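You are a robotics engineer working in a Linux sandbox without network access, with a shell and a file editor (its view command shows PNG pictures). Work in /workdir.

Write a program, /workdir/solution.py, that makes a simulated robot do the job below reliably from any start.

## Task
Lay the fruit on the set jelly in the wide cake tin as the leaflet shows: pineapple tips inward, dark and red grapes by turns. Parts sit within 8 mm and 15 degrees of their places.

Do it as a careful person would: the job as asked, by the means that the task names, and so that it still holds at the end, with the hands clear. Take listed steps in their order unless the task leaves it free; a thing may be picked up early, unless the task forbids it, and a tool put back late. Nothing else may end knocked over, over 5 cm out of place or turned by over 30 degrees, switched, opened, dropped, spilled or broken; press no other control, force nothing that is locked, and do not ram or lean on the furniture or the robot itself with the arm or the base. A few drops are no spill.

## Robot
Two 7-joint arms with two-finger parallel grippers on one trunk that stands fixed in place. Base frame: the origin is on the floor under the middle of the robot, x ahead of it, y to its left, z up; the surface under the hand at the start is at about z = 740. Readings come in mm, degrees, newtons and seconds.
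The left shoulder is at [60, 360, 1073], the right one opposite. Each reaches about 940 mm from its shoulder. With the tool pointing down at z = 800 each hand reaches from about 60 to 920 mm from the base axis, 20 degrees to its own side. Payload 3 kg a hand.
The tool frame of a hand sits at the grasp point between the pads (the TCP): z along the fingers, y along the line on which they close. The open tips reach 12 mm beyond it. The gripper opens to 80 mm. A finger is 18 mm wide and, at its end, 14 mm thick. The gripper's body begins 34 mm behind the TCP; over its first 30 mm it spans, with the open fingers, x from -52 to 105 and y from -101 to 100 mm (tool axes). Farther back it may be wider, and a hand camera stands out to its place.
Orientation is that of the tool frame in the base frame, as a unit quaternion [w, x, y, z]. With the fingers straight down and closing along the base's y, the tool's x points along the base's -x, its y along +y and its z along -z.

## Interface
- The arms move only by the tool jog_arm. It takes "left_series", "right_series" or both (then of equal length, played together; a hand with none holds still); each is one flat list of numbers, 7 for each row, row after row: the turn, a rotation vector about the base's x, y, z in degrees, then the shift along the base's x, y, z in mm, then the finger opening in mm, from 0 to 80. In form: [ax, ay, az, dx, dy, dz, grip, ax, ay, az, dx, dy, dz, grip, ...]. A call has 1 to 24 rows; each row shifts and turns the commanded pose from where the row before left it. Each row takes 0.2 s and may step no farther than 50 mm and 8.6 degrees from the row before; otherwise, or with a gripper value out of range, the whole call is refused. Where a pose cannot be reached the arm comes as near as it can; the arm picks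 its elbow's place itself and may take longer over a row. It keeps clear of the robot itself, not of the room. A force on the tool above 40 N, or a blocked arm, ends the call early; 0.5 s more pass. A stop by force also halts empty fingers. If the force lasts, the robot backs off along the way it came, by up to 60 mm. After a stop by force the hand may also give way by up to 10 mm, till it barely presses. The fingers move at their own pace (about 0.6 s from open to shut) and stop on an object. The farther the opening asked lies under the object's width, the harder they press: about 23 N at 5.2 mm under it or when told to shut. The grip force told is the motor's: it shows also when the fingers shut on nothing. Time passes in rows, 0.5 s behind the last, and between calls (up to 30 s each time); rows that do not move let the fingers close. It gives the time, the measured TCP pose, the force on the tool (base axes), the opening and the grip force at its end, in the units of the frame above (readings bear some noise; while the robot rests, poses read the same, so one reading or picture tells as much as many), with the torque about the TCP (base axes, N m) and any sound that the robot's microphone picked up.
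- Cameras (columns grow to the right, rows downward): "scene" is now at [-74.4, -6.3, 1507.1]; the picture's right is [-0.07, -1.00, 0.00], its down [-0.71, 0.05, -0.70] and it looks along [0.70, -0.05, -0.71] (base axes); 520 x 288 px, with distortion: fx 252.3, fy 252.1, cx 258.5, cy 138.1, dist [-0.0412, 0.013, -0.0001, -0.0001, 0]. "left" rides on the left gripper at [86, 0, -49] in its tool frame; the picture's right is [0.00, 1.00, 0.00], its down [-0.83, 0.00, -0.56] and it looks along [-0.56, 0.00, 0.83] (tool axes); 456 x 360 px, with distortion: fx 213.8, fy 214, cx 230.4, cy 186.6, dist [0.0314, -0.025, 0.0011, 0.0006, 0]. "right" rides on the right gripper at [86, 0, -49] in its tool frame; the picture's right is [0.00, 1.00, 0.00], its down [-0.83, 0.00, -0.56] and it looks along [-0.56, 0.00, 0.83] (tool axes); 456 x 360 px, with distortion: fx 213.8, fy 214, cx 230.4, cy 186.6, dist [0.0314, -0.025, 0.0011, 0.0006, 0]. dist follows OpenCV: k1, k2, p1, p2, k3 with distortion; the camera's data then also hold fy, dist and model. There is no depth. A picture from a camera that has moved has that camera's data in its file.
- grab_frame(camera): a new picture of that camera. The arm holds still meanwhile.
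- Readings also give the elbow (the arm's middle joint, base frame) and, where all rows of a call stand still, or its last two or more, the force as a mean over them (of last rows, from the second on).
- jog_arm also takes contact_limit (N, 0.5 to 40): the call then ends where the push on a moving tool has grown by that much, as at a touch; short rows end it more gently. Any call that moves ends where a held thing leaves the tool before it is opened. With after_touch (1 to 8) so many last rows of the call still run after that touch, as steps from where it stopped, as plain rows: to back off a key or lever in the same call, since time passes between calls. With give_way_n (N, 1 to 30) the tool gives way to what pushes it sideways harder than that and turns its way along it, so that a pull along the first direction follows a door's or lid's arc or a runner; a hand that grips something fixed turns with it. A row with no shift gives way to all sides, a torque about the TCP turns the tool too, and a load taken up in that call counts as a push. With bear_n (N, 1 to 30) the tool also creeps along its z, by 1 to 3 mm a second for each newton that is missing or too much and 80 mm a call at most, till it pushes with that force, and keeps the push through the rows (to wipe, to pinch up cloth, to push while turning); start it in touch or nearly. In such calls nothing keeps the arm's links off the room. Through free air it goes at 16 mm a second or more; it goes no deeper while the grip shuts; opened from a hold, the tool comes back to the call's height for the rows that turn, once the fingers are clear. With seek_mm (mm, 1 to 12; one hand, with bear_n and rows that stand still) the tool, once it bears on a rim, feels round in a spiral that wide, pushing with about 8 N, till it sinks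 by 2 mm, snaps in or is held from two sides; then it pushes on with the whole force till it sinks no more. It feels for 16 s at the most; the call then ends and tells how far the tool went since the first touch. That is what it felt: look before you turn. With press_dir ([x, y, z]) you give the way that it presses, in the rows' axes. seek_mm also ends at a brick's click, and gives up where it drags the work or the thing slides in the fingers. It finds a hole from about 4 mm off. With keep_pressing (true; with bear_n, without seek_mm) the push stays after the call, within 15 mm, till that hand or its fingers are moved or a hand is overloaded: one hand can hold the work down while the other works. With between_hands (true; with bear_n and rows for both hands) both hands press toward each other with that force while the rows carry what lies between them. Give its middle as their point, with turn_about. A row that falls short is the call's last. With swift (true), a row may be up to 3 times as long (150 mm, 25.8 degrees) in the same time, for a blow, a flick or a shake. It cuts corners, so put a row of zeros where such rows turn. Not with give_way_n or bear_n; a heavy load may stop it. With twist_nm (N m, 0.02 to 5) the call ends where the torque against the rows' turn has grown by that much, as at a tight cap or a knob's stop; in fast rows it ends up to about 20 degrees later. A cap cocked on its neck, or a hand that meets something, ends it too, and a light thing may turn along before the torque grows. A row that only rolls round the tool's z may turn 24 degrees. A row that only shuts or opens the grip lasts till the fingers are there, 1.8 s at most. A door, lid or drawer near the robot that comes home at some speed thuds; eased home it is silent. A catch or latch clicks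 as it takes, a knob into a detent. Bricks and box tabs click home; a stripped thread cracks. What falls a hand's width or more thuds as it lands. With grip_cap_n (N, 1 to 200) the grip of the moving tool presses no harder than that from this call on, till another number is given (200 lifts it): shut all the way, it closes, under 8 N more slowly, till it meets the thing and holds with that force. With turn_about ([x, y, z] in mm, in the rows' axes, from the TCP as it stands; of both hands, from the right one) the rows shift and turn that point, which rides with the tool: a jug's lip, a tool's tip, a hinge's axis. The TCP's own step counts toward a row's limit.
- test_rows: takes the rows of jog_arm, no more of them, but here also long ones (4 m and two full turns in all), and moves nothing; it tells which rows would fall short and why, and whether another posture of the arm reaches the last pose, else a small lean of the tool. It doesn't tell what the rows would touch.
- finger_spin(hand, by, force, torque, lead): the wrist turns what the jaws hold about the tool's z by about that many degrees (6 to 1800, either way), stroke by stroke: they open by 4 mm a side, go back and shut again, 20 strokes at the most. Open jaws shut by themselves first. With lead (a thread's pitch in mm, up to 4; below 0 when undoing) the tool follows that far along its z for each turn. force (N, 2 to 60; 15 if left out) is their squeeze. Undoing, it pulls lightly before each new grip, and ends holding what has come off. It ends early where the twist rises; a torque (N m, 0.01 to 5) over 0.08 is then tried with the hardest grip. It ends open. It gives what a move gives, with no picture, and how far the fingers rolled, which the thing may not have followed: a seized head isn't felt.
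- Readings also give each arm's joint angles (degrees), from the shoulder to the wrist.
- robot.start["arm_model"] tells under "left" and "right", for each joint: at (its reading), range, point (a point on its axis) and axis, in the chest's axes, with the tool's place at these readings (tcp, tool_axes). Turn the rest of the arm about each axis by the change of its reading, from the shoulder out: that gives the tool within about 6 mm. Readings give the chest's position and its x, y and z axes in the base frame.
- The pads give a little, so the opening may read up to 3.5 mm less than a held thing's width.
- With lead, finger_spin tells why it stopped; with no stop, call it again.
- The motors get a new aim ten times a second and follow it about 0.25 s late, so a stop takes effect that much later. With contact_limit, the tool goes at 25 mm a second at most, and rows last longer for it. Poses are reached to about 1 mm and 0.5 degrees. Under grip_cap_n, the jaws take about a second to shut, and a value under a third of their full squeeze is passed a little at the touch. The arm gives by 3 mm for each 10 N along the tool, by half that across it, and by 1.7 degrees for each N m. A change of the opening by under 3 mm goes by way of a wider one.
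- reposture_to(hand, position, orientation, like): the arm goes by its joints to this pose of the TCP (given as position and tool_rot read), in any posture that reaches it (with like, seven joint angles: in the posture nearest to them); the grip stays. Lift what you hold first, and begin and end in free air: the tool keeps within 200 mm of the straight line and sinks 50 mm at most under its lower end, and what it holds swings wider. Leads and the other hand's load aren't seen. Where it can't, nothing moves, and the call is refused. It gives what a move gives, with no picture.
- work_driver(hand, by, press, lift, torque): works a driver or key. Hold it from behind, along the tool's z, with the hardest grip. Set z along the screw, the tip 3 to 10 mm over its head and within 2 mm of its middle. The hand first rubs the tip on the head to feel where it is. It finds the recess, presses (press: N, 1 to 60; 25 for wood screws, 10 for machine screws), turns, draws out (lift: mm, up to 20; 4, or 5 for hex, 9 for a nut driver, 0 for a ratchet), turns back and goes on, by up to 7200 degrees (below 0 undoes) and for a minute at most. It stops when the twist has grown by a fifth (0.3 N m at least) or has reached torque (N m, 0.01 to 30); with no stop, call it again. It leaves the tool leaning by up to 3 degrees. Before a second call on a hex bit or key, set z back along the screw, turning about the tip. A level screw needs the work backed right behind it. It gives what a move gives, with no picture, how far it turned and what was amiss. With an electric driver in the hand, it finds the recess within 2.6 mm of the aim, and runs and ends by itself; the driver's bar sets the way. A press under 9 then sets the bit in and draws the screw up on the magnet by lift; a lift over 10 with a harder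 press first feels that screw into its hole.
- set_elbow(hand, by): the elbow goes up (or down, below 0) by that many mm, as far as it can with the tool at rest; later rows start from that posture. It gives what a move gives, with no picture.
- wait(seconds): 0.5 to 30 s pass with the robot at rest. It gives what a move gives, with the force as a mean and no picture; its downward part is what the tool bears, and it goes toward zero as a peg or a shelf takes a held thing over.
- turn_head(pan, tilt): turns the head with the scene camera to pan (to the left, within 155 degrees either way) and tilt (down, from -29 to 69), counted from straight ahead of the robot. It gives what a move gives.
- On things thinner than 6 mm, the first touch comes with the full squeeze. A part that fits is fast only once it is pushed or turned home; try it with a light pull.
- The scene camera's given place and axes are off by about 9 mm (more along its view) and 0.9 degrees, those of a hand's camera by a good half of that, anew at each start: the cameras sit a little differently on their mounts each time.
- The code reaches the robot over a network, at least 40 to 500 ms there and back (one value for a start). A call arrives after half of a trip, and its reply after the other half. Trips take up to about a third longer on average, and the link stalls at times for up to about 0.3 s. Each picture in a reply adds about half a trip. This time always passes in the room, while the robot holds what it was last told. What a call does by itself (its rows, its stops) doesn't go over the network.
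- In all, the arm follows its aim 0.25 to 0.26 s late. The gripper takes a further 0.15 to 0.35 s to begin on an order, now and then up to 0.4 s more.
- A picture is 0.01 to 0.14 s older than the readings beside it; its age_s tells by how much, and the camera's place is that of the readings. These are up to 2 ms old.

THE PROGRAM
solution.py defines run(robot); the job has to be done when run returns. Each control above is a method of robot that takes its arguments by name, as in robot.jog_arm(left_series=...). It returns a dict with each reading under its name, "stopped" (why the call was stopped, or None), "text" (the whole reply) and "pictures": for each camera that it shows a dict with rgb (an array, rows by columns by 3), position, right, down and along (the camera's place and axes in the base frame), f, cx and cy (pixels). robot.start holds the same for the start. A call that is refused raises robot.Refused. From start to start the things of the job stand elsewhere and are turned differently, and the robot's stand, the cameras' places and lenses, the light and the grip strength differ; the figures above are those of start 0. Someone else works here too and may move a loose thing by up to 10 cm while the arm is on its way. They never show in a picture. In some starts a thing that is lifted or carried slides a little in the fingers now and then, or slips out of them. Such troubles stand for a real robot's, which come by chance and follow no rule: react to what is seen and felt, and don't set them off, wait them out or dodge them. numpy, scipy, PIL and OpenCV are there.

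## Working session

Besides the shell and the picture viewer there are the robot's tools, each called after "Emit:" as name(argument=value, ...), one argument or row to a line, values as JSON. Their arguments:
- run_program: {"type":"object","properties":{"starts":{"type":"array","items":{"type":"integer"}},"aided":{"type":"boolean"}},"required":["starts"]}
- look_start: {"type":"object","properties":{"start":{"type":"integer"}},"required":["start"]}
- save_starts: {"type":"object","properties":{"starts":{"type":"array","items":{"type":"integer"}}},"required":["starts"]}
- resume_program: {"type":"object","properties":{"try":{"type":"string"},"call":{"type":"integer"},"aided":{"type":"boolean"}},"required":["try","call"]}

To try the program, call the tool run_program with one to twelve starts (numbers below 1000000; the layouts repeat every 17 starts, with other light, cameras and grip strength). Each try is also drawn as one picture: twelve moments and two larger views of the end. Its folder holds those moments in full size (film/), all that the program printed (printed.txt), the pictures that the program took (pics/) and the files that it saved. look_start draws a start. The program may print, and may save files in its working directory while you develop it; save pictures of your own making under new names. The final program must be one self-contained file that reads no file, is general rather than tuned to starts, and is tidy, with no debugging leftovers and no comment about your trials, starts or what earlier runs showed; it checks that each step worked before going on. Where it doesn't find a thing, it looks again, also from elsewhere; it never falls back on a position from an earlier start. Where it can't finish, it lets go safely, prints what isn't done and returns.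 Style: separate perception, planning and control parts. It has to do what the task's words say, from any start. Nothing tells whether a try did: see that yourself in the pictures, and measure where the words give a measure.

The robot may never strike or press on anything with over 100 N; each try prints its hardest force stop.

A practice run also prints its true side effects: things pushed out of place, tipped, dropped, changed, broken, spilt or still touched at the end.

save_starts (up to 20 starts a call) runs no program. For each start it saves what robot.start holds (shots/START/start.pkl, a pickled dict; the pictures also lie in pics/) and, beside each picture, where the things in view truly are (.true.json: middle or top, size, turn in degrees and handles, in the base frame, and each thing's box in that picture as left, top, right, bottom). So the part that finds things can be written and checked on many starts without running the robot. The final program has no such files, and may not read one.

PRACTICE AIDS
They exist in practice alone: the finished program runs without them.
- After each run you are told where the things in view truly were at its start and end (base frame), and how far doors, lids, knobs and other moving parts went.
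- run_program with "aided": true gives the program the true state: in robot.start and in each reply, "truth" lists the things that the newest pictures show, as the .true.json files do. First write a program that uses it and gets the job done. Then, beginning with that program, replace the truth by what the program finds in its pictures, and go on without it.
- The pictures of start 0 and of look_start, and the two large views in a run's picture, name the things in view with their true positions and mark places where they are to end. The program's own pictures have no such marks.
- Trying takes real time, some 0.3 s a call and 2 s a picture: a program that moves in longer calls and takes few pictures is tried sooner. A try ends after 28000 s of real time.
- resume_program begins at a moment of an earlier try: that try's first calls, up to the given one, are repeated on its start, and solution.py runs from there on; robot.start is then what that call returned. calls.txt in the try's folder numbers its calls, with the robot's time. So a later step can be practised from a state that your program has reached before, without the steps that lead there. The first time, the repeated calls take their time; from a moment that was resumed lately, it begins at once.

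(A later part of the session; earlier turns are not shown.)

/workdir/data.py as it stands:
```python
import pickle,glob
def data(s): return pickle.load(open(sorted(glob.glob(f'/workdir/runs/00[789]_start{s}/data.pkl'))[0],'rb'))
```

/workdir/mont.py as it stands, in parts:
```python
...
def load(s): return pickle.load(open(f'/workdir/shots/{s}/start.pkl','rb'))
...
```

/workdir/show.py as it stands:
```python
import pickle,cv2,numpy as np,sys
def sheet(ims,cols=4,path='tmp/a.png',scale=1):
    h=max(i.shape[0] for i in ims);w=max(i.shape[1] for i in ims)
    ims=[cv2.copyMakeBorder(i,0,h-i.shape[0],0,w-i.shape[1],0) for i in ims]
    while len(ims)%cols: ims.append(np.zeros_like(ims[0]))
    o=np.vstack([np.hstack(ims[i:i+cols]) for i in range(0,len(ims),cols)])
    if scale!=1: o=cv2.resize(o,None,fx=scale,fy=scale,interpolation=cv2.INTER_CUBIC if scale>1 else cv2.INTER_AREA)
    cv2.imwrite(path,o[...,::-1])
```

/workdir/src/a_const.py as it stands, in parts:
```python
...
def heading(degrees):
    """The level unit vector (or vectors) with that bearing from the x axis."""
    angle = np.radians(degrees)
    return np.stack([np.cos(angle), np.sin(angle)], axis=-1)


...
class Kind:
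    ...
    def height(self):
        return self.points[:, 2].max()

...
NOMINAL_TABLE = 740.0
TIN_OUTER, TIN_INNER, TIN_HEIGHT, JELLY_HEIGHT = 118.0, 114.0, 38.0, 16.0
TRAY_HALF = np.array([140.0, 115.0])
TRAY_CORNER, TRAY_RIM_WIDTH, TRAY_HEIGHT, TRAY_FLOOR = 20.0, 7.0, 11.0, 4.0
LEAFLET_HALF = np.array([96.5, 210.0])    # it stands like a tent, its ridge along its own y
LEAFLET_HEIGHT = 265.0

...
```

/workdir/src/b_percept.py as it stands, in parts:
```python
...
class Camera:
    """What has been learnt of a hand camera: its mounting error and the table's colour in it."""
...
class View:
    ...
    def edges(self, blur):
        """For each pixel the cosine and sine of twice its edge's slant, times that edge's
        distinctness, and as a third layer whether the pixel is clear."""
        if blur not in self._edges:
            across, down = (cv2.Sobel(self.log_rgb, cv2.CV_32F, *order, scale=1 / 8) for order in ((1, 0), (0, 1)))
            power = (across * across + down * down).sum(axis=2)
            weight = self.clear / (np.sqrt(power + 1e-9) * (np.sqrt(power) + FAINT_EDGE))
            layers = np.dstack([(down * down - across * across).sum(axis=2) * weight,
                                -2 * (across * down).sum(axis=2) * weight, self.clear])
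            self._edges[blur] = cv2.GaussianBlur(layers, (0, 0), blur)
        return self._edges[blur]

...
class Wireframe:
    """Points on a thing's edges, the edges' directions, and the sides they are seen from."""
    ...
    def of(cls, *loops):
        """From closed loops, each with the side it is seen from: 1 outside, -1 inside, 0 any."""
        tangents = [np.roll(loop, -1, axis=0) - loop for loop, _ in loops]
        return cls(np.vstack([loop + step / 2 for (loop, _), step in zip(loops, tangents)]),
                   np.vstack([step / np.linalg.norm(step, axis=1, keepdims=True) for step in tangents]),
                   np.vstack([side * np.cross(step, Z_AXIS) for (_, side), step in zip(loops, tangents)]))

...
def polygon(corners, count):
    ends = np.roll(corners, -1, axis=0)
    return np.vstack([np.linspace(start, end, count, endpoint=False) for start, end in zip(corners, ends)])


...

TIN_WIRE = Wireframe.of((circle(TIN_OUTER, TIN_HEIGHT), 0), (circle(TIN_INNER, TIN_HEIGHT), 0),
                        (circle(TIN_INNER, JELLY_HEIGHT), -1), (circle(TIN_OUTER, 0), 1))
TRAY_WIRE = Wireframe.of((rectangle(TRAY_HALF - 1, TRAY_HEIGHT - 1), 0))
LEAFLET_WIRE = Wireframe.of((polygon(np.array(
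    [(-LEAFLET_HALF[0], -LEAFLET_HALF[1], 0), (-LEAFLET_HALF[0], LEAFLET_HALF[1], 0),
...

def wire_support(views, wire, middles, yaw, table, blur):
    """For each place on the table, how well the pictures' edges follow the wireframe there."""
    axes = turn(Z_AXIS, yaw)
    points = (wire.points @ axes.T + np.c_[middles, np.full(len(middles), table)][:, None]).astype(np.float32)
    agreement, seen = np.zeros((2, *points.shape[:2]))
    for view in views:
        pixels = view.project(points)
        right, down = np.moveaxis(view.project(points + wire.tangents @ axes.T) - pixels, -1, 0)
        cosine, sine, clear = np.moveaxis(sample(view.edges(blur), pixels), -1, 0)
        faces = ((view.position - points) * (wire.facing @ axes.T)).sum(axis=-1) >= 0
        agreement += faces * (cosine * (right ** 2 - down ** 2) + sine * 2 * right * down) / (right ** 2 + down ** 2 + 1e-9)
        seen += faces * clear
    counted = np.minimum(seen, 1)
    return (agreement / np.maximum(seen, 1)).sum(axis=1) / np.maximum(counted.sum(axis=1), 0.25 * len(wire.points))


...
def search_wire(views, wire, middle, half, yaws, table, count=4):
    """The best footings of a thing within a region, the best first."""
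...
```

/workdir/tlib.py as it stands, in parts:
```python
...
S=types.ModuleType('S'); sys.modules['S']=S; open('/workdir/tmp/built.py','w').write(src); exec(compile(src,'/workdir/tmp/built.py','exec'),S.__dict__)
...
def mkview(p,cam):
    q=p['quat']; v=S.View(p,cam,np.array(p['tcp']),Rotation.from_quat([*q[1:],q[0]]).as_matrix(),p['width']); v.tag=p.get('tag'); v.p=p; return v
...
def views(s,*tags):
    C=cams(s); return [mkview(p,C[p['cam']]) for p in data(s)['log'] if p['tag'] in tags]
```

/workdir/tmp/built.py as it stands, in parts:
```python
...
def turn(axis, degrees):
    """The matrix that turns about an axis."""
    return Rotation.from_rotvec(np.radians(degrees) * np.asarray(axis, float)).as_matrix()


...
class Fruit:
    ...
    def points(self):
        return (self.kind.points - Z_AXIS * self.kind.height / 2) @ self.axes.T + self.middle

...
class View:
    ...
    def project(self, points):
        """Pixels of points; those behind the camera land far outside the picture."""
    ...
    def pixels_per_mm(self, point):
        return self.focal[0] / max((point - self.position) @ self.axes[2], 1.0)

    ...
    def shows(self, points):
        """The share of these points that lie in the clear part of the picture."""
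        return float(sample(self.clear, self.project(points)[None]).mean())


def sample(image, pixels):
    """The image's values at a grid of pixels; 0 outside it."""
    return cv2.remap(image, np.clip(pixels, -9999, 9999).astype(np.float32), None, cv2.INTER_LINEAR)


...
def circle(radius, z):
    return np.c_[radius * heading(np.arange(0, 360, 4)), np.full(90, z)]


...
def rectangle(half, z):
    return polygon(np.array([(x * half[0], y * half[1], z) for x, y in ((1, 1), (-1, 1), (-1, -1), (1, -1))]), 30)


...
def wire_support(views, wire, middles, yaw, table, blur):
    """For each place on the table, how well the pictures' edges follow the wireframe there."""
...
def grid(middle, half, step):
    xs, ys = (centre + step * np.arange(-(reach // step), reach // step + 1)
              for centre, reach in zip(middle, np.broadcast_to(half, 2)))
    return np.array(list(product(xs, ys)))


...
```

View /workdir/tmp/a.png

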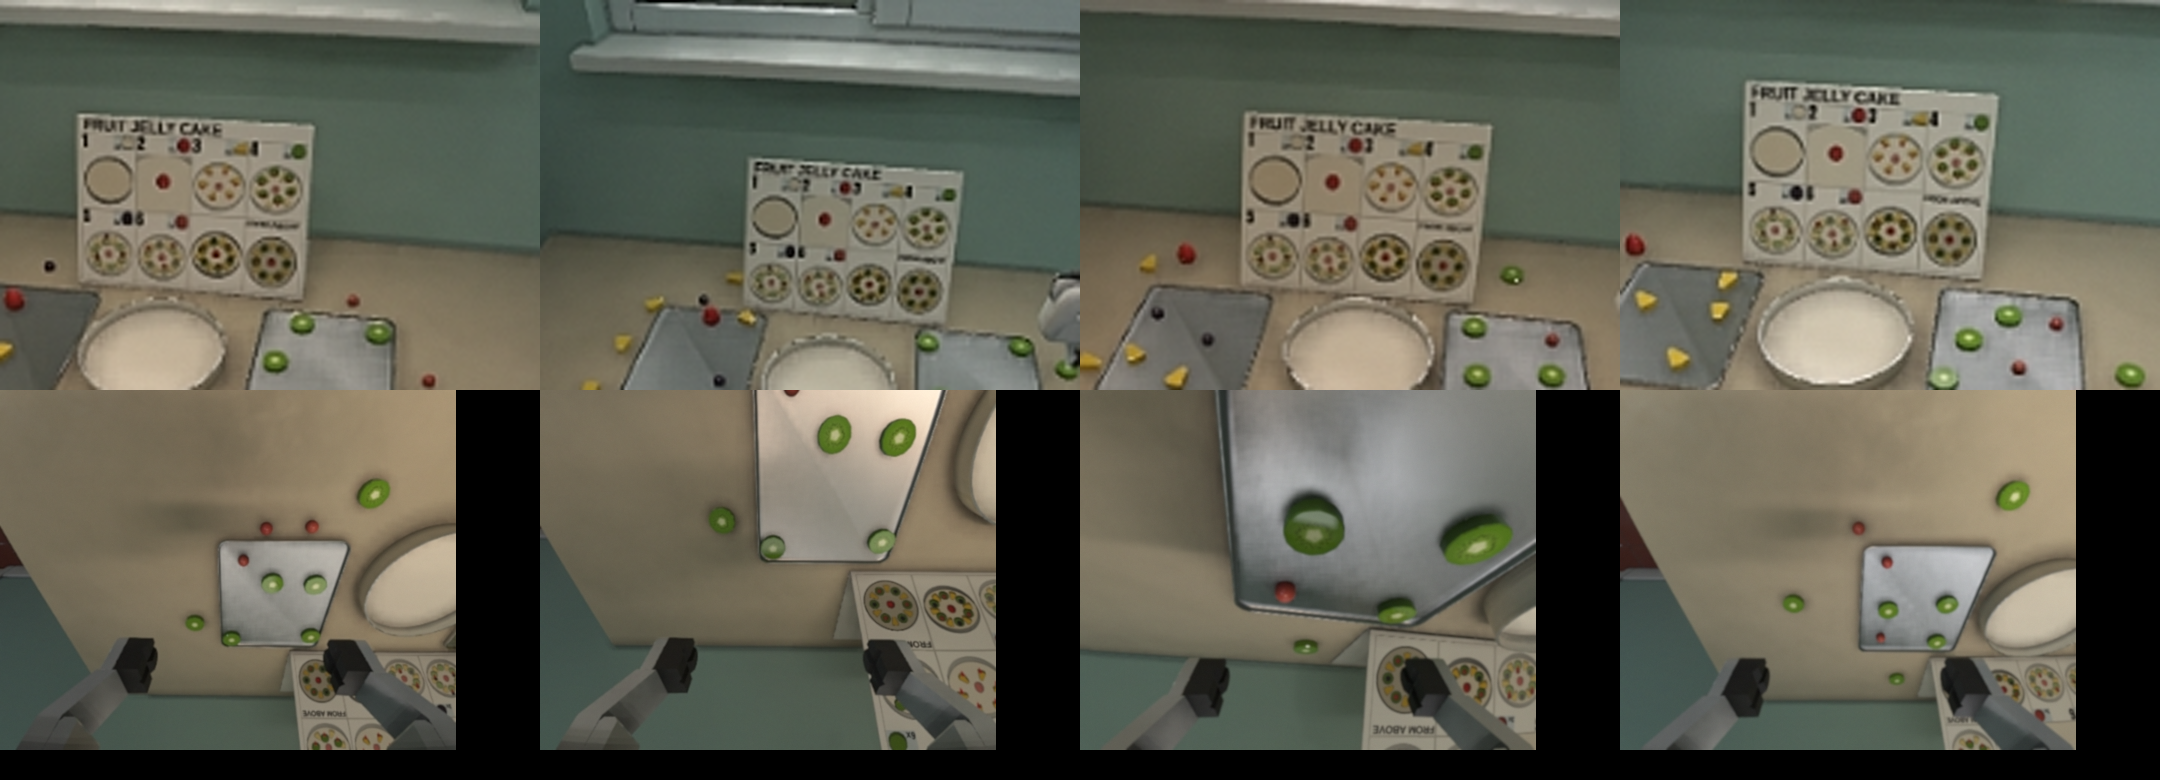

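```bash
cd /workdir && cat > t_leaf.py <<'E'
from tlib import *
from show import sheet
import cv2
ims=[]
for s in (3,8):
    D=data(s); V=views(s,'survey')
    t=[t for t in D['truth'] if t['name'][:4]=='cake'][0]
    u,w=np.meshgrid(np.arange(230,-230,-.5),np.arange(1.0,-.05,-1/600))
    P=np.stack([-95+144*w,u,265*w],-1)@S.turn(S.Z_AXIS,t['yaw']+90).T+[*t['centre'][:2],740]
    v=max(V,key=lambda v:v.shows(P[::20,::20].reshape(-1,3))*v.pixels_per_mm(P[300,400]))
    ims.append(S.sample(v.p['rgb'],v.project(P)))
sheet(ims[:2],2)
E
python3 t_leaf.py
```

```text
(no output)
```

View /workdir/tmp/a.png

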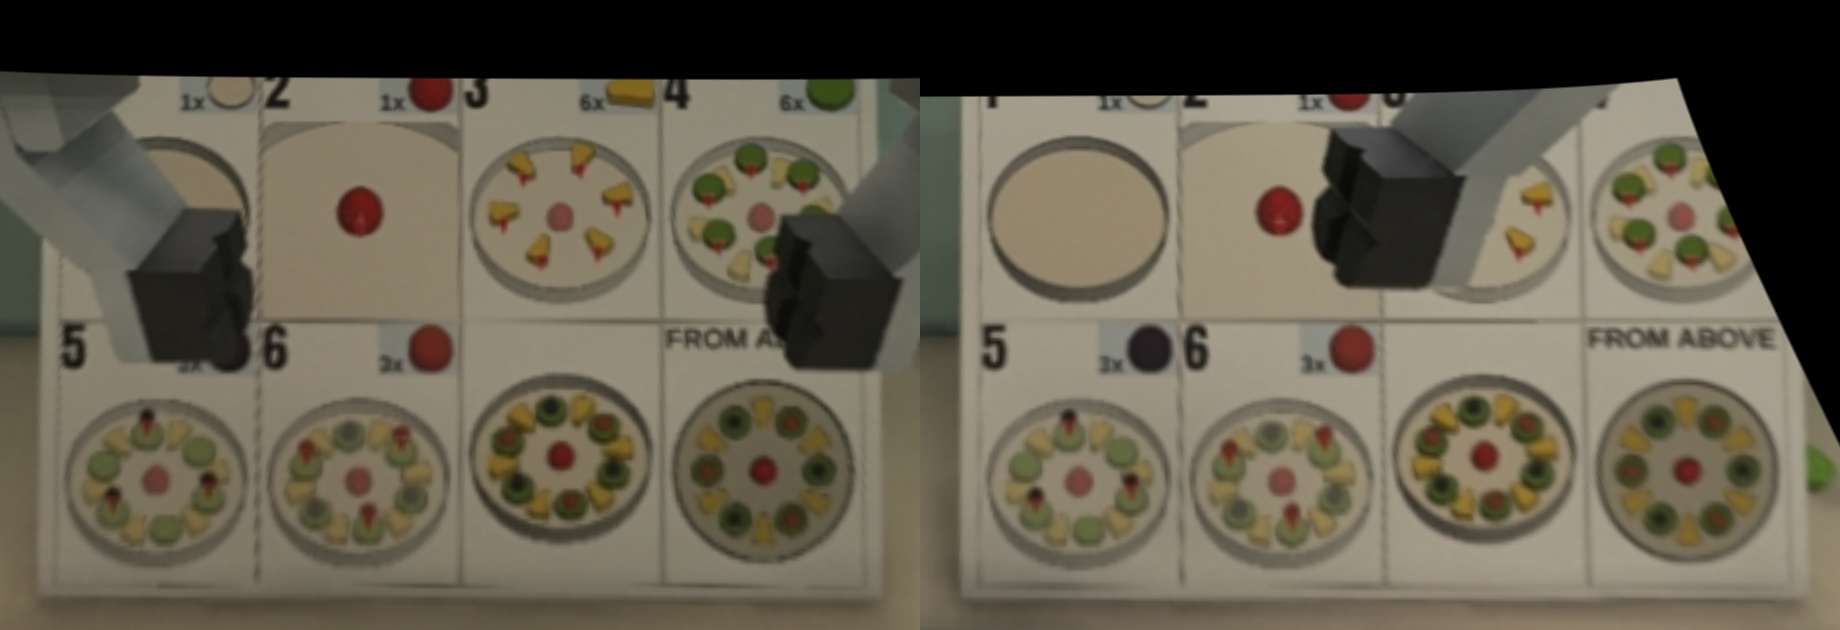

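```bash
cd /workdir && python3 - <<'E'
s=open('src/b_percept.py').read()
old=s[s.index('LEAFLET_WIRE = '):s.index('def wire_support')]
new='''LEAFLET_WIRE = Wireframe.of((leaflet_frame(-1, 1, 0, 1, 40), 0),
                            *[(leaflet_frame(left, left + 0.48, 0.025, 0.467, 8), 0) for left in (-0.96, -0.48, 0, 0.48)])


'''
s=s.replace(old,new)
s=s.replace('''TIN_WIRE = Wire''','''def leaflet_frame(left, right, low, high, count):
    """A frame on the leaflet's face, in shares of its half width and of its height."""
    return polygon(np.array([(-LEAFLET_HALF[0] + 1.5 + up * (LEAFLET_HALF[0] + LEAFLET_RIDGE), side * LEAFLET_HALF[1],
                              up * LEAFLET_HEIGHT)
                             for side, up in ((left, low), (right, low), (right, high), (left, high))]), count)


TIN_WIRE = Wire''')
open('src/b_percept.py','w').write(s)
a=open('src/a_const.py').read()
a=a.replace("LEAFLET_HEIGHT = 265.0","LEAFLET_HEIGHT, LEAFLET_RIDGE = 265.0, 47.0")
a=a.replace("# it stands like a tent, its ridge along its own y","# it stands like a tent and faces its own -x")
open('src/a_const.py','w').write(a)
E
cat > t_wire.py <<'E'
from tlib import *
import time
for s in map(int,sys.argv[1:]):
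    D=data(s); cm={h:S.Camera() for h in('left','right')}
    V=[mkview(p,cm[p['cam']]) for p in D['log'] if p['tag']=='survey']; W=views(s,'survey'); 
    t0=time.time(); line=f'{s} '
    for nm,w,mid,half,n,k in (('wide',S.TIN_WIRE,(620,100),(250,500),1,1),('stee',S.TRAY_WIRE,(650,100),(250,650),4,2),('cake',S.LEAFLET_WIRE,(950,100),(200,500),3,2)):
        T=[np.array(t['centre'][:2]) for t in D['truth'] if t['name'][:4]==nm]
        F=S.search_wire(V,w,mid,half,[0.],740.,n)[:k] if nm=='cake' else []
        F+=S.search_wire(W,w,mid,half,[0.],740.,n)[:k if nm!='cake' else 1]
        if nm=='wide': F+=[S.search_wire([v],w,F[0].middle+[40,30],110,[0.],740.,2)[0] for v in views(s,'tin')]
        line+=nm+': '
        for f in F:
            e=min((f.middle-t for t in T),key=np.linalg.norm) if T else f.middle
            line+=f'({e[0]:.1f},{e[1]:.1f}|{f.support:.2f}) '
    print(line,flush=True)
E
export OMP_NUM_THREADS=1 OPENBLAS_NUM_THREADS=1; (python3 t_wire.py 1 2 3 4 6 7 8 > tmp/o1 & python3 t_wire.py 9 10 11 12 13 14 15 16 >tmp/o2; wait; cat tmp/o1 tmp/o2)
```

```text
1 wide: (-2.0,-1.0|0.63) (0.3,0.4|0.58) (0.7,0.0|0.60) stee: (-0.3,0.0|0.70) (0.0,0.6|0.69) cake: (0.7,-1.7|0.57) (-4.0,107.3|0.35) (3.0,-0.4|0.60) 
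2 wide: (-0.7,-1.3|0.64) (1.0,-1.0|0.55) (0.6,-1.0|0.58) stee: (-1.3,0.0|0.72) (-1.6,-0.7|0.69) cake: (-5.7,-4.3|0.45) (-3.4,99.4|0.31) (3.0,-2.3|0.60) 
3 wide: (-2.0,3.0|0.61) (-1.7,2.7|0.53) (0.0,0.7|0.51) stee: (-2.3,1.7|0.69) (-5.3,1.3|0.67) cake: (0.3,-1.3|0.61) (1.0,-109.3|0.35) (2.3,0.7|0.62) 
4 wide: (-3.0,-0.7|0.63) (0.3,0.6|0.54) (0.0,0.3|0.60) stee: (-1.3,1.7|0.71) (-1.4,1.3|0.68) cake: (-3.0,0.3|0.57) (0.0,-106.0|0.36) (2.6,0.3|0.62) 
6 wide: (-1.0,1.0|0.60) (0.3,0.7|0.53) (0.1,0.0|0.55) stee: (-1.7,1.7|0.68) (-1.7,2.7|0.66) cake: (-7.0,1.0|0.54) (-8.0,111.3|0.35) (1.7,0.3|0.60) 
7 wide: (-2.3,0.3|0.64) (-1.0,0.0|0.57) (-1.3,-0.4|0.56) stee: (-1.3,2.0|0.69) (-2.3,2.3|0.67) cake: (3.6,-6.7|0.58) (0.0,102.3|0.35) (1.0,0.7|0.59) 
8 wide: (-4.3,0.3|0.62) (-1.3,-0.4|0.53) (-0.6,0.0|0.57) stee: (-3.0,0.7|0.70) (-2.7,0.0|0.66) cake: (4.0,-3.0|0.50) (3.0,104.0|0.33) (1.3,-0.6|0.58) 
9 wide: (-0.7,0.0|0.63) (-0.4,0.3|0.53) (0.4,-0.3|0.59) stee: (-0.7,0.7|0.70) (-1.3,-1.0|0.64) cake: (-2.0,5.0|0.45) (-7.3,106.7|0.35) (2.6,0.3|0.60) 
10 wide: (-2.6,-2.7|0.63) (2.8,-4.0|0.52) (0.7,0.0|0.55) stee: (-2.3,-1.7|0.66) (-1.7,-3.3|0.65) cake: (-2.3,-3.3|0.57) (-8.7,102.4|0.37) (2.3,-0.7|0.63) 
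11 wide: (-3.0,-0.3|0.63) (-2.0,2.0|0.53) (0.3,-0.0|0.53) stee: (-2.3,0.7|0.70) (-1.4,0.6|0.66) cake: (-6.1,-2.7|0.47) (-5.6,-112.3|0.27) (2.3,-1.7|0.60) 
12 wide: (-1.7,0.3|0.65) (-0.4,0.0|0.56) (0.0,0.0|0.60) stee: (-1.6,-0.3|0.71) (-2.7,-0.7|0.69) cake: (-4.0,-1.7|0.56) (-16.3,-109.0|0.36) (1.0,-0.3|0.61) 
13 wide: (-0.4,0.0|0.63) (0.3,0.3|0.58) (0.9,0.7|0.59) stee: (0.6,-0.7|0.71) (-1.3,-0.6|0.67) cake: (-3.6,-1.3|0.59) (-13.0,107.3|0.36) (3.4,-0.3|0.62) 
14 wide: (-2.3,-1.0|0.61) (-1.3,2.0|0.54) (0.4,0.4|0.53) stee: (-0.3,0.0|0.70) (-1.0,1.0|0.68) cake: (-3.7,0.7|0.52) (-7.7,105.3|0.36) (2.3,-0.3|0.61) 
15 wide: (-4.0,-2.3|0.63) (0.0,-0.3|0.52) (-0.7,-1.3|0.59) stee: (-3.0,-1.0|0.70) (-2.7,0.7|0.69) cake: (-2.7,-3.7|0.52) (-12.3,-110.0|0.37) (2.0,-0.7|0.63) 
16 wide: (-0.3,0.7|0.62) (0.0,0.7|0.57) (0.4,0.4|0.58) stee: (-0.3,0.4|0.70) (-0.3,1.7|0.70) cake: (-0.3,6.4|0.45) (-4.7,-99.3|0.33) (2.7,0.6|0.60) 
```

```bash
cd /workdir && cat > t_tin.py <<'E'
from tlib import *
from show import sheet
import cv2
ims=[]
for s in (10,3):
    t=[np.array(t['centre'][:2]) for t in data(s)['truth'] if t['name'][:4]=='wide'][0]
    v=views(s,'tin')[0]
    G=S.grid(t,6,1.0); m=S.wire_support([v],S.TIN_WIRE,G,0,740,0.7).reshape(13,13); print((m*100).round().astype(int)[::1])
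    K=2
    im=cv2.resize((255*(v.p['rgb']/255.)**.7).astype(np.uint8),None,fx=K,fy=K,interpolation=cv2.INTER_CUBIC)
    for q in v.project(S.TIN_WIRE.points[::2]+[*t,740]): cv2.circle(im,tuple(((q+.5)*K).astype(int).tolist()),1,(255,0,255),-1)
    ims.append(im[:560])
sheet(ims,2)
E
python3 t_tin.py
```

```text
[[44 46 46 45 45 45 44 43 42 42 41 41 41]
 [44 45 46 47 47 46 45 43 42 41 41 41 41]
 [45 46 46 48 48 48 46 44 43 43 42 41 41]
 [46 46 47 48 48 47 46 45 45 44 43 41 40]
 [45 46 49 50 47 44 46 48 47 44 42 42 41]
 [45 47 50 50 46 44 47 49 48 44 42 41 41]
 [46 47 49 49 48 48 49 48 45 43 42 41 41]
 [48 49 49 49 48 50 50 47 44 43 43 42 41]
 [48 51 51 49 48 49 48 46 45 45 43 42 40]
 [48 51 52 51 48 46 47 48 47 45 43 41 40]
 [48 49 50 50 48 47 48 48 47 44 42 41 40]
 [47 47 48 49 49 49 49 48 46 43 42 41 41]
 [46 47 48 48 48 48 47 46 44 43 42 41 41]]
[[41 42 42 43 44 44 45 45 45 45 45 45 45]
 [42 42 42 43 45 47 48 48 47 46 46 45 45]
 [42 43 43 44 46 49 50 50 49 48 47 47 46]
 [43 44 44 45 48 49 48 49 51 51 50 48 47]
 [42 43 44 47 49 48 46 48 52 53 51 48 47]
 [42 42 44 47 48 48 47 49 52 52 49 47 47]
 [42 43 45 46 47 48 51 52 52 49 48 48 48]
 [43 44 47 48 48 48 50 52 50 49 50 50 49]
 [42 45 48 50 50 48 48 49 50 52 52 51 49]
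 [43 45 47 49 50 49 48 48 50 52 51 50 48]
 [43 45 46 48 49 50 49 49 50 50 49 48 48]
 [41 43 44 45 47 47 48 48 48 48 48 47 47]
 [40 42 43 43 44 45 46 46 46 46 46 46 46]]
```

View /workdir/tmp/a.png

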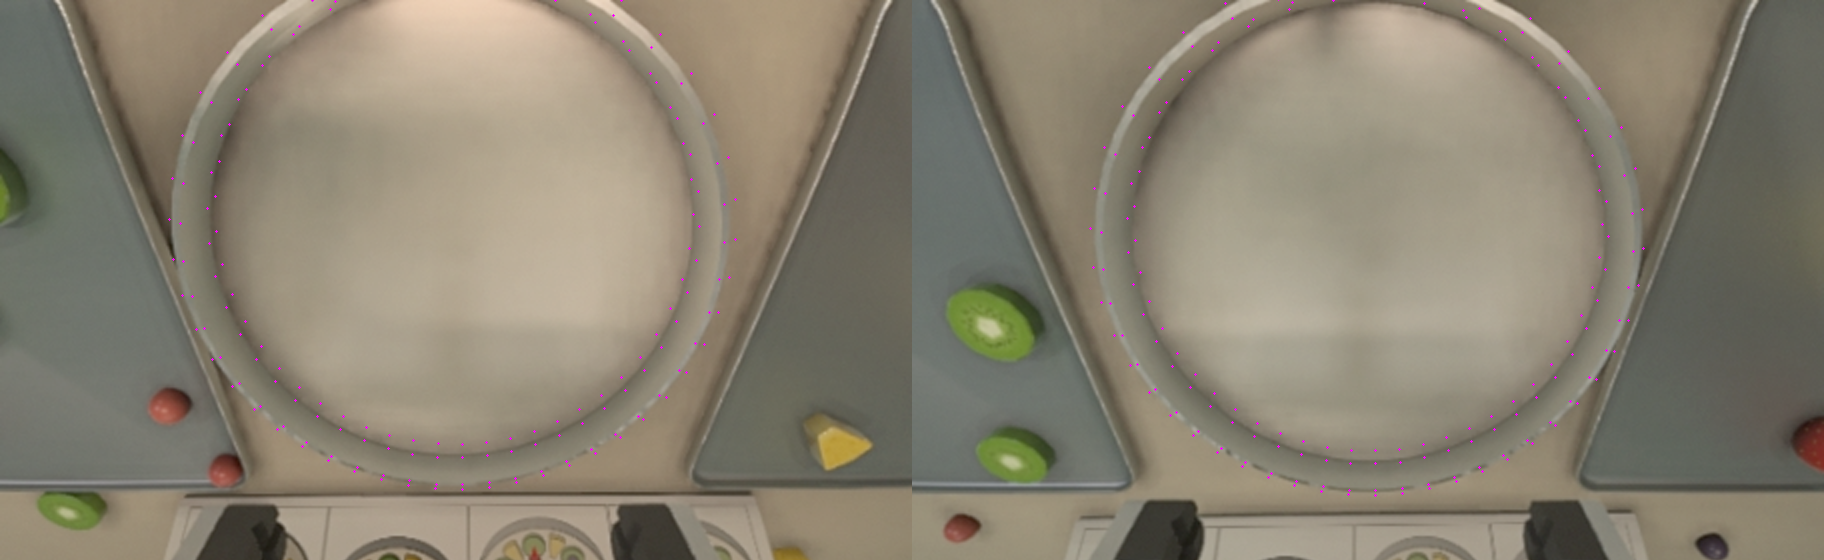

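```bash
cd /workdir && cat > t_tin.py <<'E'
from tlib import *
np.set_printoptions(linewidth=200)
Z=[38,36,34,18,16,14,2,0]; Rr=np.arange(107,121,1.)
acc=np.zeros((len(Z),len(Rr)))
for s in (1,2,4,6,7,8,9,11,12,13,14,15,16):
    t=[np.array(t['centre'][:2]) for t in data(s)['truth'] if t['name'][:4]=='wide'][0]
    V=views(s,'tin')
    for v in V:
      for i,z in enumerate(Z):
        for j,r in enumerate(Rr):
            acc[i,j]+=S.wire_support([v],S.Wireframe.of((S.circle(r,z),0 if z>30 else -1 if z>10 else 1)),[t],0,740,0.5)[0]/26
print('  ',Rr.astype(int))
for z,a in zip(Z,acc): print('%2d'%z,(a*1000).astype(int))
# tray
H=[-8,-7,-6,-5,-4,-3,-2,-1,0,1,2]; Z=[11,9,7,4,0]; acc=np.zeros((len(Z),len(H)))
for s in (1,2,4,6,7,8,9,11,12,13,14,15,16):
    V=views(s,'tin','calib')
    for t in [np.array(t['centre'][:2]) for t in data(s)['truth'] if t['name'][:4]=='stee']:
      for i,z in enumerate(Z):
        for j,h in enumerate(H):
            acc[i,j]+=S.wire_support(V,S.Wireframe.of((S.rectangle(S.TRAY_HALF+h,z),0)),[t],0,740,0.5)[0]/26
print(H)
for z,a in zip(Z,acc): print('%2d'%z,(a*1000).astype(int))
E
python3 t_tin.py
```

```text
   [107 108 109 110 111 112 113 114 115 116 117 118 119 120]
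38 [330 326 325 329 339 351 410 510 514 473 595 574 402 296]
36 [331 326 322 314 291 270 294 384 430 438 509 556 497 429]
34 [351 353 357 345 315 299 292 277 310 375 402 421 440 422]
18 [524 568 598 599 555 513 519 526 512 490 466 440 431 427]
16 [446 500 558 600 620 604 572 559 544 534 517 491 468 453]
14 [391 430 474 509 532 564 598 606 592 573 558 538 517 498]
 2 [135 154 172 212 270 320 362 346 237 216 253 258 223 175]
 0 [147 164 189 244 294 342 364 306 190 241 261 249 207 162]
[-8, -7, -6, -5, -4, -3, -2, -1, 0, 1, 2]
11 [502 526 551 581 609 630 637 614 561 490 429]
 9 [517 549 564 570 585 633 676 689 668 614 545]
 7 [487 534 581 618 623 619 640 664 667 644 606]
 4 [418 470 517 560 599 627 637 639 636 616 605]
 0 [329 372 424 466 502 534 563 577 587 599 606]
```

```bash
cd /workdir && python3 - <<'E'
s=open('src/b_percept.py').read()
old=s[s.index('TIN_WIRE = '):s.index('TRAY_WIRE =')]
s=s.replace(old,'''TIN_WIRE = Wireframe.of((circle(TIN_OUTER, TIN_HEIGHT), 0), (circle(TIN_INNER, TIN_HEIGHT), 0),
                        (circle(JELLY_RADIUS, JELLY_HEIGHT), -1))
''').replace("TRAY_HEIGHT - 1), 0))","TRAY_HEIGHT - 2), 0))")
open('src/b_percept.py','w').write(s)
a=open('src/a_const.py').read()
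a=a.replace("TIN_OUTER, TIN_INNER, TIN_HEIGHT, JELLY_HEIGHT = 118.0, 114.0, 38.0, 16.0","TIN_OUTER, TIN_INNER, TIN_HEIGHT = 117.5, 114.5, 38.0\nJELLY_RADIUS, JELLY_HEIGHT = 111.0, 16.0")
open('src/a_const.py','w').write(a)
E
cat > t_wire2.py <<'E'
from tlib import *
for s in range(1,17):
    T=[np.array(t['centre'][:2]) for t in data(s)['truth'] if t['name'][:4]=='wide'][0]
    VV=[views(s,'survey')]+[[v] for v in views(s,'tin')]+[views(s,'tin')]
    print(s,*['(%.1f,%.1f|%.2f)'%(*(f.middle-T),f.support) for f in [S.search_wire(V,S.TIN_WIRE,T+[43,27],110,[0.],740.,2)[0] for V in VV]], '  decoy %.2f'%max(S.wire_support(V,S.TIN_WIRE,[T+15*S.heading(a) for a in range(0,360,30)],0,740,.7).max() for V in VV[1:3]))
E
python3 t_wire2.py
```

```text
1 (-1.3,-0.3|0.66) (0.4,0.7|0.62) (0.7,0.0|0.65) (0.7,0.3|0.62)   decoy 0.44
2 (-0.4,-1.3|0.68) (1.3,-1.0|0.61) (0.7,-1.0|0.65) (1.0,-1.0|0.62)   decoy 0.42
3 (-2.7,2.0|0.64) (0.3,0.7|0.59) (-0.6,4.3|0.54) (0.3,0.7|0.57)   decoy 0.41
4 (-2.0,0.0|0.66) (0.3,0.3|0.62) (-0.3,0.3|0.65) (0.3,0.3|0.62)   decoy 0.45
5 (-0.3,-0.3|0.66) (0.3,-0.3|0.61) (0.3,-0.3|0.63) (0.3,-0.3|0.62)   decoy 0.44
6 (-1.7,2.0|0.64) (0.3,0.7|0.59) (0.0,0.0|0.61) (0.3,0.3|0.59)   decoy 0.43
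7 (-2.7,1.0|0.67) (-1.0,0.3|0.60) (-1.3,-0.6|0.60) (-1.0,-0.3|0.60)   decoy 0.42
8 (-3.3,-0.3|0.65) (-1.0,-0.6|0.60) (-0.7,0.0|0.62) (-0.7,-0.3|0.61)   decoy 0.39
9 (-1.3,0.3|0.66) (0.0,0.0|0.55) (0.6,-0.3|0.61) (0.0,-0.3|0.57)   decoy 0.46
10 (-1.7,-1.7|0.66) (-1.0,-3.0|0.55) (2.3,1.0|0.57) (0.7,-0.3|0.53)   decoy 0.43
11 (-2.3,-0.3|0.66) (0.3,0.0|0.58) (-0.3,0.3|0.58) (0.3,0.3|0.58)   decoy 0.44
12 (-2.0,-0.3|0.68) (0.0,0.0|0.61) (0.0,0.0|0.67) (0.0,0.0|0.64)   decoy 0.45
13 (0.0,-0.3|0.65) (0.3,0.4|0.63) (1.0,0.7|0.60) (0.4,0.7|0.62)   decoy 0.46
14 (-0.7,-0.6|0.63) (1.0,-0.3|0.59) (0.0,0.7|0.58) (0.7,0.3|0.58)   decoy 0.43
15 (-2.7,-0.7|0.66) (0.0,0.0|0.59) (-0.7,-1.3|0.66) (-0.3,-0.7|0.60)   decoy 0.41
16 (-0.7,0.3|0.65) (0.0,1.0|0.57) (0.3,0.3|0.61) (0.0,0.6|0.59)   decoy 0.43
```

```bash
cd /workdir && python3 - <<'E'
s=open('src/b_percept.py').read()
s=s.replace('''            layers = np.dstack([(down * down - across * across).sum(axis=2) * weight,
                                -2 * (across * down).sum(axis=2) * weight, self.clear])
            self._edges[blur] = cv2.GaussianBlur(layers, (0, 0), blur)
''','''            slants = np.dstack([(down * down - across * across).sum(axis=2) * weight,
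                                -2 * (across * down).sum(axis=2) * weight])
            slants -= cv2.GaussianBlur(slants, (0, 0), 4 + 2 * blur)
            self._edges[blur] = cv2.GaussianBlur(np.dstack([slants, self.clear]), (0, 0), blur)
''')
open('src/b_percept.py','w').write(s)
E
export OMP_NUM_THREADS=1 OPENBLAS_NUM_THREADS=1; python3 t_wire2.py > tmp/o1 & python3 t_wire.py 2 9 10 11 15 16 > tmp/o2; wait; cat tmp/o1 tmp/o2
```

```text
1 (-0.7,0.0|0.17) (0.4,0.7|0.15) (0.7,0.0|0.27) (0.7,0.3|0.19)   decoy 0.04
2 (-0.3,-1.3|0.20) (1.3,-1.0|0.14) (0.7,-1.0|0.26) (1.0,-1.0|0.18)   decoy 0.04
3 (-2.3,1.3|0.15) (-28.7,9.0|0.04) (-2.7,2.3|0.17) (0.3,0.7|0.13)   decoy 0.06
4 (-1.7,-0.3|0.17) (-26.3,12.0|0.04) (-0.3,0.3|0.27) (0.3,0.3|0.20)   decoy 0.04
5 (-0.3,-0.6|0.18) (0.3,-0.3|0.13) (0.3,-0.3|0.22) (0.3,-0.3|0.16)   decoy 0.04
6 (-1.4,1.7|0.16) (67.0,122.0|0.03) (0.0,0.0|0.24) (0.3,0.3|0.18)   decoy 0.03
7 (-2.3,1.0|0.18) (13.0,139.7|0.05) (-1.3,-0.3|0.22) (-1.0,-0.3|0.17)   decoy 0.03
8 (-3.0,-0.3|0.18) (-1.0,-0.6|0.15) (-0.7,0.0|0.24) (-1.0,0.0|0.18)   decoy 0.03
9 (-1.0,0.0|0.17) (0.0,0.3|0.10) (0.3,-0.3|0.25) (0.3,-0.3|0.16)   decoy 0.05
10 (-1.3,-1.7|0.16) (-1.0,-3.0|0.09) (-1.2,0.6|0.19) (-1.3,1.0|0.11)   decoy 0.04
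11 (-2.0,-0.3|0.17) (-27.3,-12.0|0.03) (-0.3,0.3|0.22) (0.3,0.3|0.15)   decoy 0.05
12 (-1.7,-0.3|0.19) (0.0,0.0|0.14) (0.0,0.0|0.26) (0.0,0.0|0.18)   decoy 0.03
13 (0.3,-0.3|0.16) (0.3,0.4|0.15) (1.0,0.7|0.18) (0.6,0.7|0.16)   decoy 0.02
14 (-0.4,-0.6|0.15) (1.0,-0.3|0.14) (0.0,0.7|0.22) (0.7,0.3|0.16)   decoy 0.05
15 (-2.4,-0.7|0.18) (0.0,0.0|0.14) (-0.7,-1.0|0.26) (-0.3,-0.7|0.17)   decoy 0.04
16 (-0.3,0.3|0.17) (43.4,89.7|0.04) (0.3,0.3|0.23) (0.3,0.3|0.15)   decoy 0.02
2 wide: (-0.3,-1.3|0.20) (1.1,-1.0|0.14) (0.7,-1.0|0.26) stee: (-0.6,-0.7|0.26) (-0.7,0.0|0.25) cake: (-7.4,-3.3|0.15) (228.6,436.3|0.11) (3.0,-2.3|0.26) 
9 wide: (-1.0,0.0|0.17) (0.0,0.3|0.10) (0.3,-0.3|0.25) stee: (0.0,0.0|0.25) (0.0,-3.4|0.23) cake: (-2.3,5.7|0.16) (-6.4,107.3|0.12) (2.6,0.0|0.27) 
10 wide: (-1.3,-1.7|0.16) (-1.0,-3.0|0.09) (-1.3,0.6|0.19) stee: (-1.6,-1.6|0.25) (-1.0,1.0|0.24) cake: (-2.3,-3.3|0.22) (-9.3,102.7|0.15) (2.3,-0.7|0.28) 
11 wide: (-2.0,-0.3|0.17) (0.3,-0.0|0.12) (-0.4,0.4|0.22) stee: (-1.6,0.4|0.26) (-1.0,-6.3|0.24) cake: (-6.7,-2.7|0.17) (182.0,434.7|0.10) (2.7,-1.7|0.27) 
15 wide: (-2.4,-0.7|0.18) (-0.1,0.0|0.14) (-0.7,-1.0|0.26) stee: (-2.3,-0.7|0.26) (-1.7,1.0|0.26) cake: (-2.7,-3.7|0.19) (-12.9,-110.0|0.13) (2.0,-0.7|0.29) 
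16 wide: (-0.3,0.3|0.17) (1.7,3.0|0.11) (0.3,0.3|0.23) stee: (0.7,0.7|0.26) (0.6,-2.0|0.25) cake: (-0.7,6.4|0.14) (-5.3,-99.3|0.11) (3.0,0.6|0.26) 
```

```bash
cd /workdir && python3 - <<'E'
s=open('src/b_percept.py').read()
s=s.replace('''            slants -= cv2.GaussianBlur(slants, (0, 0), 4 + 2 * blur)
''','''            if blur <= 1:   # a close fit heeds lines only, not soft shading
                slants -= 0.8 * cv2.GaussianBlur(slants, (0, 0), 5.5)
''')
open('src/b_percept.py','w').write(s)
E
export OMP_NUM_THREADS=1 OPENBLAS_NUM_THREADS=1; python3 t_wire2.py > tmp/o1 & python3 t_wire.py 2 9 10 11 15 16 > tmp/o2; wait; cat tmp/o1 tmp/o2; python3 - <<'E'
from data import data
import numpy as np
D=data(3); m=D['model']['left']; print(m)
import pickle
st=pickle.load(open('shots/3/start.pkl','rb')); print({k:v for k,v in st.items() if k not in('pictures','arm_model','text','truth')})
for s in range(17):
    st=pickle.load(open(f'shots/{s}/start.pkl','rb')); print(s,[v for k,v in st.items() if 'chest' in k], st['left_position'],st['right_position'])
E
```

```text
1 (-1.0,0.0|0.27) (0.4,0.7|0.24) (0.7,0.0|0.35) (0.7,0.3|0.28)   decoy 0.11
2 (-0.3,-1.3|0.30) (1.3,-1.0|0.24) (0.7,-1.0|0.34) (1.0,-1.0|0.27)   decoy 0.11
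3 (-2.6,1.9|0.25) (0.3,0.7|0.22) (-2.7,2.0|0.25) (0.3,0.7|0.22)   decoy 0.13
4 (-1.7,0.0|0.27) (0.3,0.3|0.25) (-0.3,0.3|0.35) (0.3,0.3|0.29)   decoy 0.11
5 (-0.3,-0.3|0.28) (0.3,-0.3|0.22) (0.3,-0.3|0.31) (0.3,-0.3|0.26)   decoy 0.12
6 (-1.4,1.7|0.26) (0.4,0.7|0.24) (0.0,0.0|0.31) (0.3,0.3|0.26)   decoy 0.11
7 (-2.3,1.0|0.28) (-1.0,0.3|0.22) (-1.3,-0.3|0.30) (-1.0,-0.3|0.25)   decoy 0.10
8 (-3.0,-0.3|0.28) (-1.0,-0.6|0.24) (-0.7,0.0|0.31) (-1.0,0.0|0.27)   decoy 0.09
9 (-1.0,0.0|0.27) (0.0,0.0|0.19) (0.3,-0.3|0.32) (0.3,-0.3|0.24)   decoy 0.13
10 (-1.3,-1.7|0.26) (-1.0,-3.0|0.18) (-1.2,0.6|0.26) (-1.3,1.0|0.19)   decoy 0.10
11 (-2.0,-0.3|0.27) (0.3,0.0|0.21) (-0.3,0.3|0.29) (0.3,0.3|0.24)   decoy 0.11
12 (-1.7,-0.3|0.29) (0.0,0.0|0.24) (0.0,0.0|0.34) (0.0,0.0|0.28)   decoy 0.11
13 (0.3,-0.3|0.26) (0.3,0.4|0.25) (1.0,0.7|0.27) (0.4,0.7|0.25)   decoy 0.11
14 (-0.4,-0.6|0.25) (1.0,-0.3|0.24) (0.0,0.7|0.30) (0.7,0.3|0.25)   decoy 0.10
15 (-2.4,-0.7|0.28) (0.0,0.0|0.23) (-0.7,-1.0|0.34) (-0.3,-0.7|0.25)   decoy 0.10
16 (-0.4,0.3|0.27) (0.3,1.0|0.21) (0.3,0.3|0.31) (0.3,0.3|0.24)   decoy 0.10
2 wide: (-0.3,-1.3|0.30) (1.1,-1.0|0.24) (0.7,-1.0|0.34) stee: (-0.7,-0.7|0.36) (-0.7,0.0|0.34) cake: (-7.4,-3.3|0.21) (-15.7,-108.7|0.15) (3.0,-2.3|0.33) 
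9 wide: (-1.0,0.0|0.27) (0.0,0.0|0.19) (0.4,-0.3|0.32) stee: (0.0,0.3|0.34) (0.0,-3.3|0.32) cake: (-2.3,5.6|0.22) (-6.7,107.3|0.17) (2.6,0.0|0.34) 
10 wide: (-1.3,-1.7|0.26) (-1.0,-3.0|0.18) (-1.2,0.6|0.26) stee: (-1.6,-1.6|0.34) (-1.0,1.0|0.33) cake: (-2.3,-3.3|0.30) (-9.3,102.7|0.20) (2.3,-0.7|0.36) 
11 wide: (-2.0,-0.3|0.27) (0.3,-0.0|0.21) (-0.4,0.4|0.29) stee: (-1.6,0.4|0.35) (-0.7,0.4|0.33) cake: (-6.7,-2.7|0.23) (183.6,435.3|0.13) (2.7,-1.7|0.34) 
15 wide: (-2.4,-0.7|0.28) (-0.1,0.0|0.23) (-0.7,-1.0|0.34) stee: (-2.3,-0.7|0.36) (-1.7,1.0|0.35) cake: (-2.7,-3.7|0.26) (-12.3,-110.0|0.18) (2.0,-0.7|0.36) 
16 wide: (-0.4,0.3|0.27) (0.3,1.0|0.21) (0.3,0.3|0.31) stee: (0.7,0.7|0.35) (0.6,-2.0|0.34) cake: (-0.7,6.4|0.21) (-5.3,-99.3|0.16) (2.7,0.6|0.33) 
{'at': [2.37, -7.9, 3.51, 129.06, 0.56, 58.82, 5.57], 'range': [[-164.0, 164.0], [-99.0, 99.0], [-164.0, 164.0], [6.0, 174.0], [-164.0, 164.0], [-33.0, 179.0], [-209.0, 119.0]], 'point': [[60.0, 360.0, 0.0], [60.0, 360.0, 0.0], [16.6, 361.8, 313.0], [97.9, 353.4, 324.3], [467.3, 316.7, 196.1], [467.3, 316.7, 196.1], [554.9, 308.1, 89.1]], 'axis': [[0.0, 0.0, -1.0], [0.0413, 0.9991, 0.0], [0.1373, -0.0057, -0.9905], [0.1018, 0.9948, 0.0084], [-0.8516, 0.0828, 0.5177], [0.0967, 0.9953, 0.0], [0.0, 0.0, 1.0]], 'slides': [False, False, False, False, False, False, False], 'tcp': [554.9, 308.2, -10.9], 'tool_axes': [[-1.0, -0.0003, 0.0], [-0.0003, 1.0, 0.0], [0.0, 0.0, -1.0]]}
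{'stopped': None, 'time': 0.0, 'left_position': [554.8, 308.4, 1062.1], 'left_tool_rot': [0.0, 0.0, 1.0, 0.0], 'left_force': [0.2, 0.1, 1.0], 'left_wrist_torque': [-0.02, 0.03, 0.01], 'left_gripper_width': 80.1, 'left_grasp_force': 0.1, 'left_joint angles': [2.4, -7.9, 3.5, 129.1, 0.6, 58.8, 5.6], 'left_elbow': [98.6, 352.8, 1399.5], 'right_position': [661.8, -162.5, 1049.0], 'right_tool_rot': [0.0, 0.0, 1.0, 0.0], 'right_force': [0.6, -0.6, -0.1], 'right_wrist_torque': [0.0, 0.03, -0.02], 'right_gripper_width': 79.9, 'right_grasp_force': 0.1, 'right_joint angles': [14.1, 15.8, 4.5, 101.0, -1.4, 63.3, 19.0], 'right_elbow': [219.0, -311.8, 1356.3], 'chest position': [0.1, -0.1, 1073.0], 'chest axes': [[1.0, 0.0004, 0.0], [-0.0004, 1.0, 0.0], [0.0, 0.0, 1.0]], 'head pan, tilt': [33.8, 54.5]}
0 [[0.1, 0.0, 1073.1], [[1.0, 0.0004, 0.0], [-0.0004, 1.0, 0.0], [0.0, 0.0, 1.0]]] [535.0, 177.0, 1054.6] [468.9, -239.3, 1036.1]
1 [[-0.0, 0.0, 1072.9], [[1.0, 0.0004, 0.0], [-0.0004, 1.0, 0.0], [0.0, 0.0, 1.0]]] [541.8, 236.7, 1082.7] [580.5, -364.1, 1016.3]
2 [[-0.0, -0.1, 1073.2], [[1.0, 0.0, 0.0], [0.0, 1.0, 0.0], [0.0, 0.0, 1.0]]] [588.0, 197.8, 1039.2] [589.9, -316.1, 1011.0]
3 [[0.1, -0.1, 1073.0], [[1.0, 0.0004, 0.0], [-0.0004, 1.0, 0.0], [0.0, 0.0, 1.0]]] [554.8, 308.4, 1062.1] [661.8, -162.5, 1049.0]
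4 [[-0.2, -0.1, 1073.0], [[1.0, 0.0004, 0.0], [-0.0004, 1.0, 0.0], [0.0, 0.0, 1.0]]] [561.4, 180.2, 1041.4] [535.9, -355.6, 1024.1]
5 [[-0.1, -0.2, 1072.8], [[1.0, 0.0004, 0.0], [-0.0004, 1.0, 0.0], [0.0, 0.0, 1.0]]] [531.6, 221.9, 1031.5] [594.2, -275.0, 1046.4]
6 [[-0.1, 0.2, 1073.1], [[1.0, 0.0004, 0.0], [-0.0004, 1.0, 0.0], [0.0, 0.0, 1.0]]] [480.2, 69.7, 1034.3] [447.8, -352.8, 1085.7]
7 [[0.3, 0.1, 1073.0], [[1.0, 0.0004, 0.0], [-0.0004, 1.0, 0.0], [0.0, 0.0, 1.0]]] [639.8, 121.3, 1022.5] [484.2, -364.2, 996.4]
8 [[0.1, 0.1, 1073.0], [[1.0, 0.0004, 0.0], [-0.0004, 1.0, 0.0], [0.0, 0.0, 1.0]]] [669.7, 181.7, 998.0] [580.6, -379.4, 1066.3]
9 [[-0.0, -0.1, 1073.1], [[1.0, 0.0, 0.0], [0.0, 1.0, 0.0], [0.0, 0.0, 1.0]]] [555.5, 143.8, 1022.0] [550.4, -236.8, 1078.9]
10 [[-0.0, -0.0, 1072.8], [[1.0, 0.0004, 0.0], [-0.0004, 1.0, 0.0], [0.0, 0.0, 1.0]]] [580.6, 271.5, 1032.9] [587.8, -249.6, 1043.3]
11 [[0.0, 0.0, 1073.1], [[1.0, 0.0004, 0.0], [-0.0004, 1.0, 0.0], [0.0, 0.0, 1.0]]] [543.9, 112.8, 996.1] [492.0, -353.0, 1070.7]
12 [[-0.2, -0.1, 1072.9], [[1.0, 0.0004, 0.0], [-0.0004, 1.0, 0.0], [0.0, 0.0, 1.0]]] [548.7, 277.0, 1070.7] [545.7, -272.7, 1087.4]
13 [[-0.1, -0.1, 1073.0], [[1.0, 0.0004, 0.0], [-0.0004, 1.0, 0.0], [0.0, 0.0, 1.0]]] [587.0, 213.5, 1078.3] [529.0, -191.0, 1048.6]
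14 [[-0.1, -0.0, 1073.0], [[1.0, 0.0004, 0.0], [-0.0004, 1.0, 0.0], [0.0, 0.0, 1.0]]] [497.7, 247.8, 1070.4] [565.6, -283.7, 1028.9]
15 [[-0.1, -0.0, 1073.0], [[1.0, 0.0004, 0.0], [-0.0004, 1.0, 0.0], [0.0, 0.0, 1.0]]] [510.3, 159.0, 1030.3] [482.8, -184.4, 1013.8]
16 [[-0.2, 0.2, 1073.0], [[1.0, 0.0004, 0.0], [-0.0004, 1.0, 0.0], [0.0, 0.0, 1.0]]] [546.4, 167.3, 1056.7] [549.5, -268.9, 1003.6]
```

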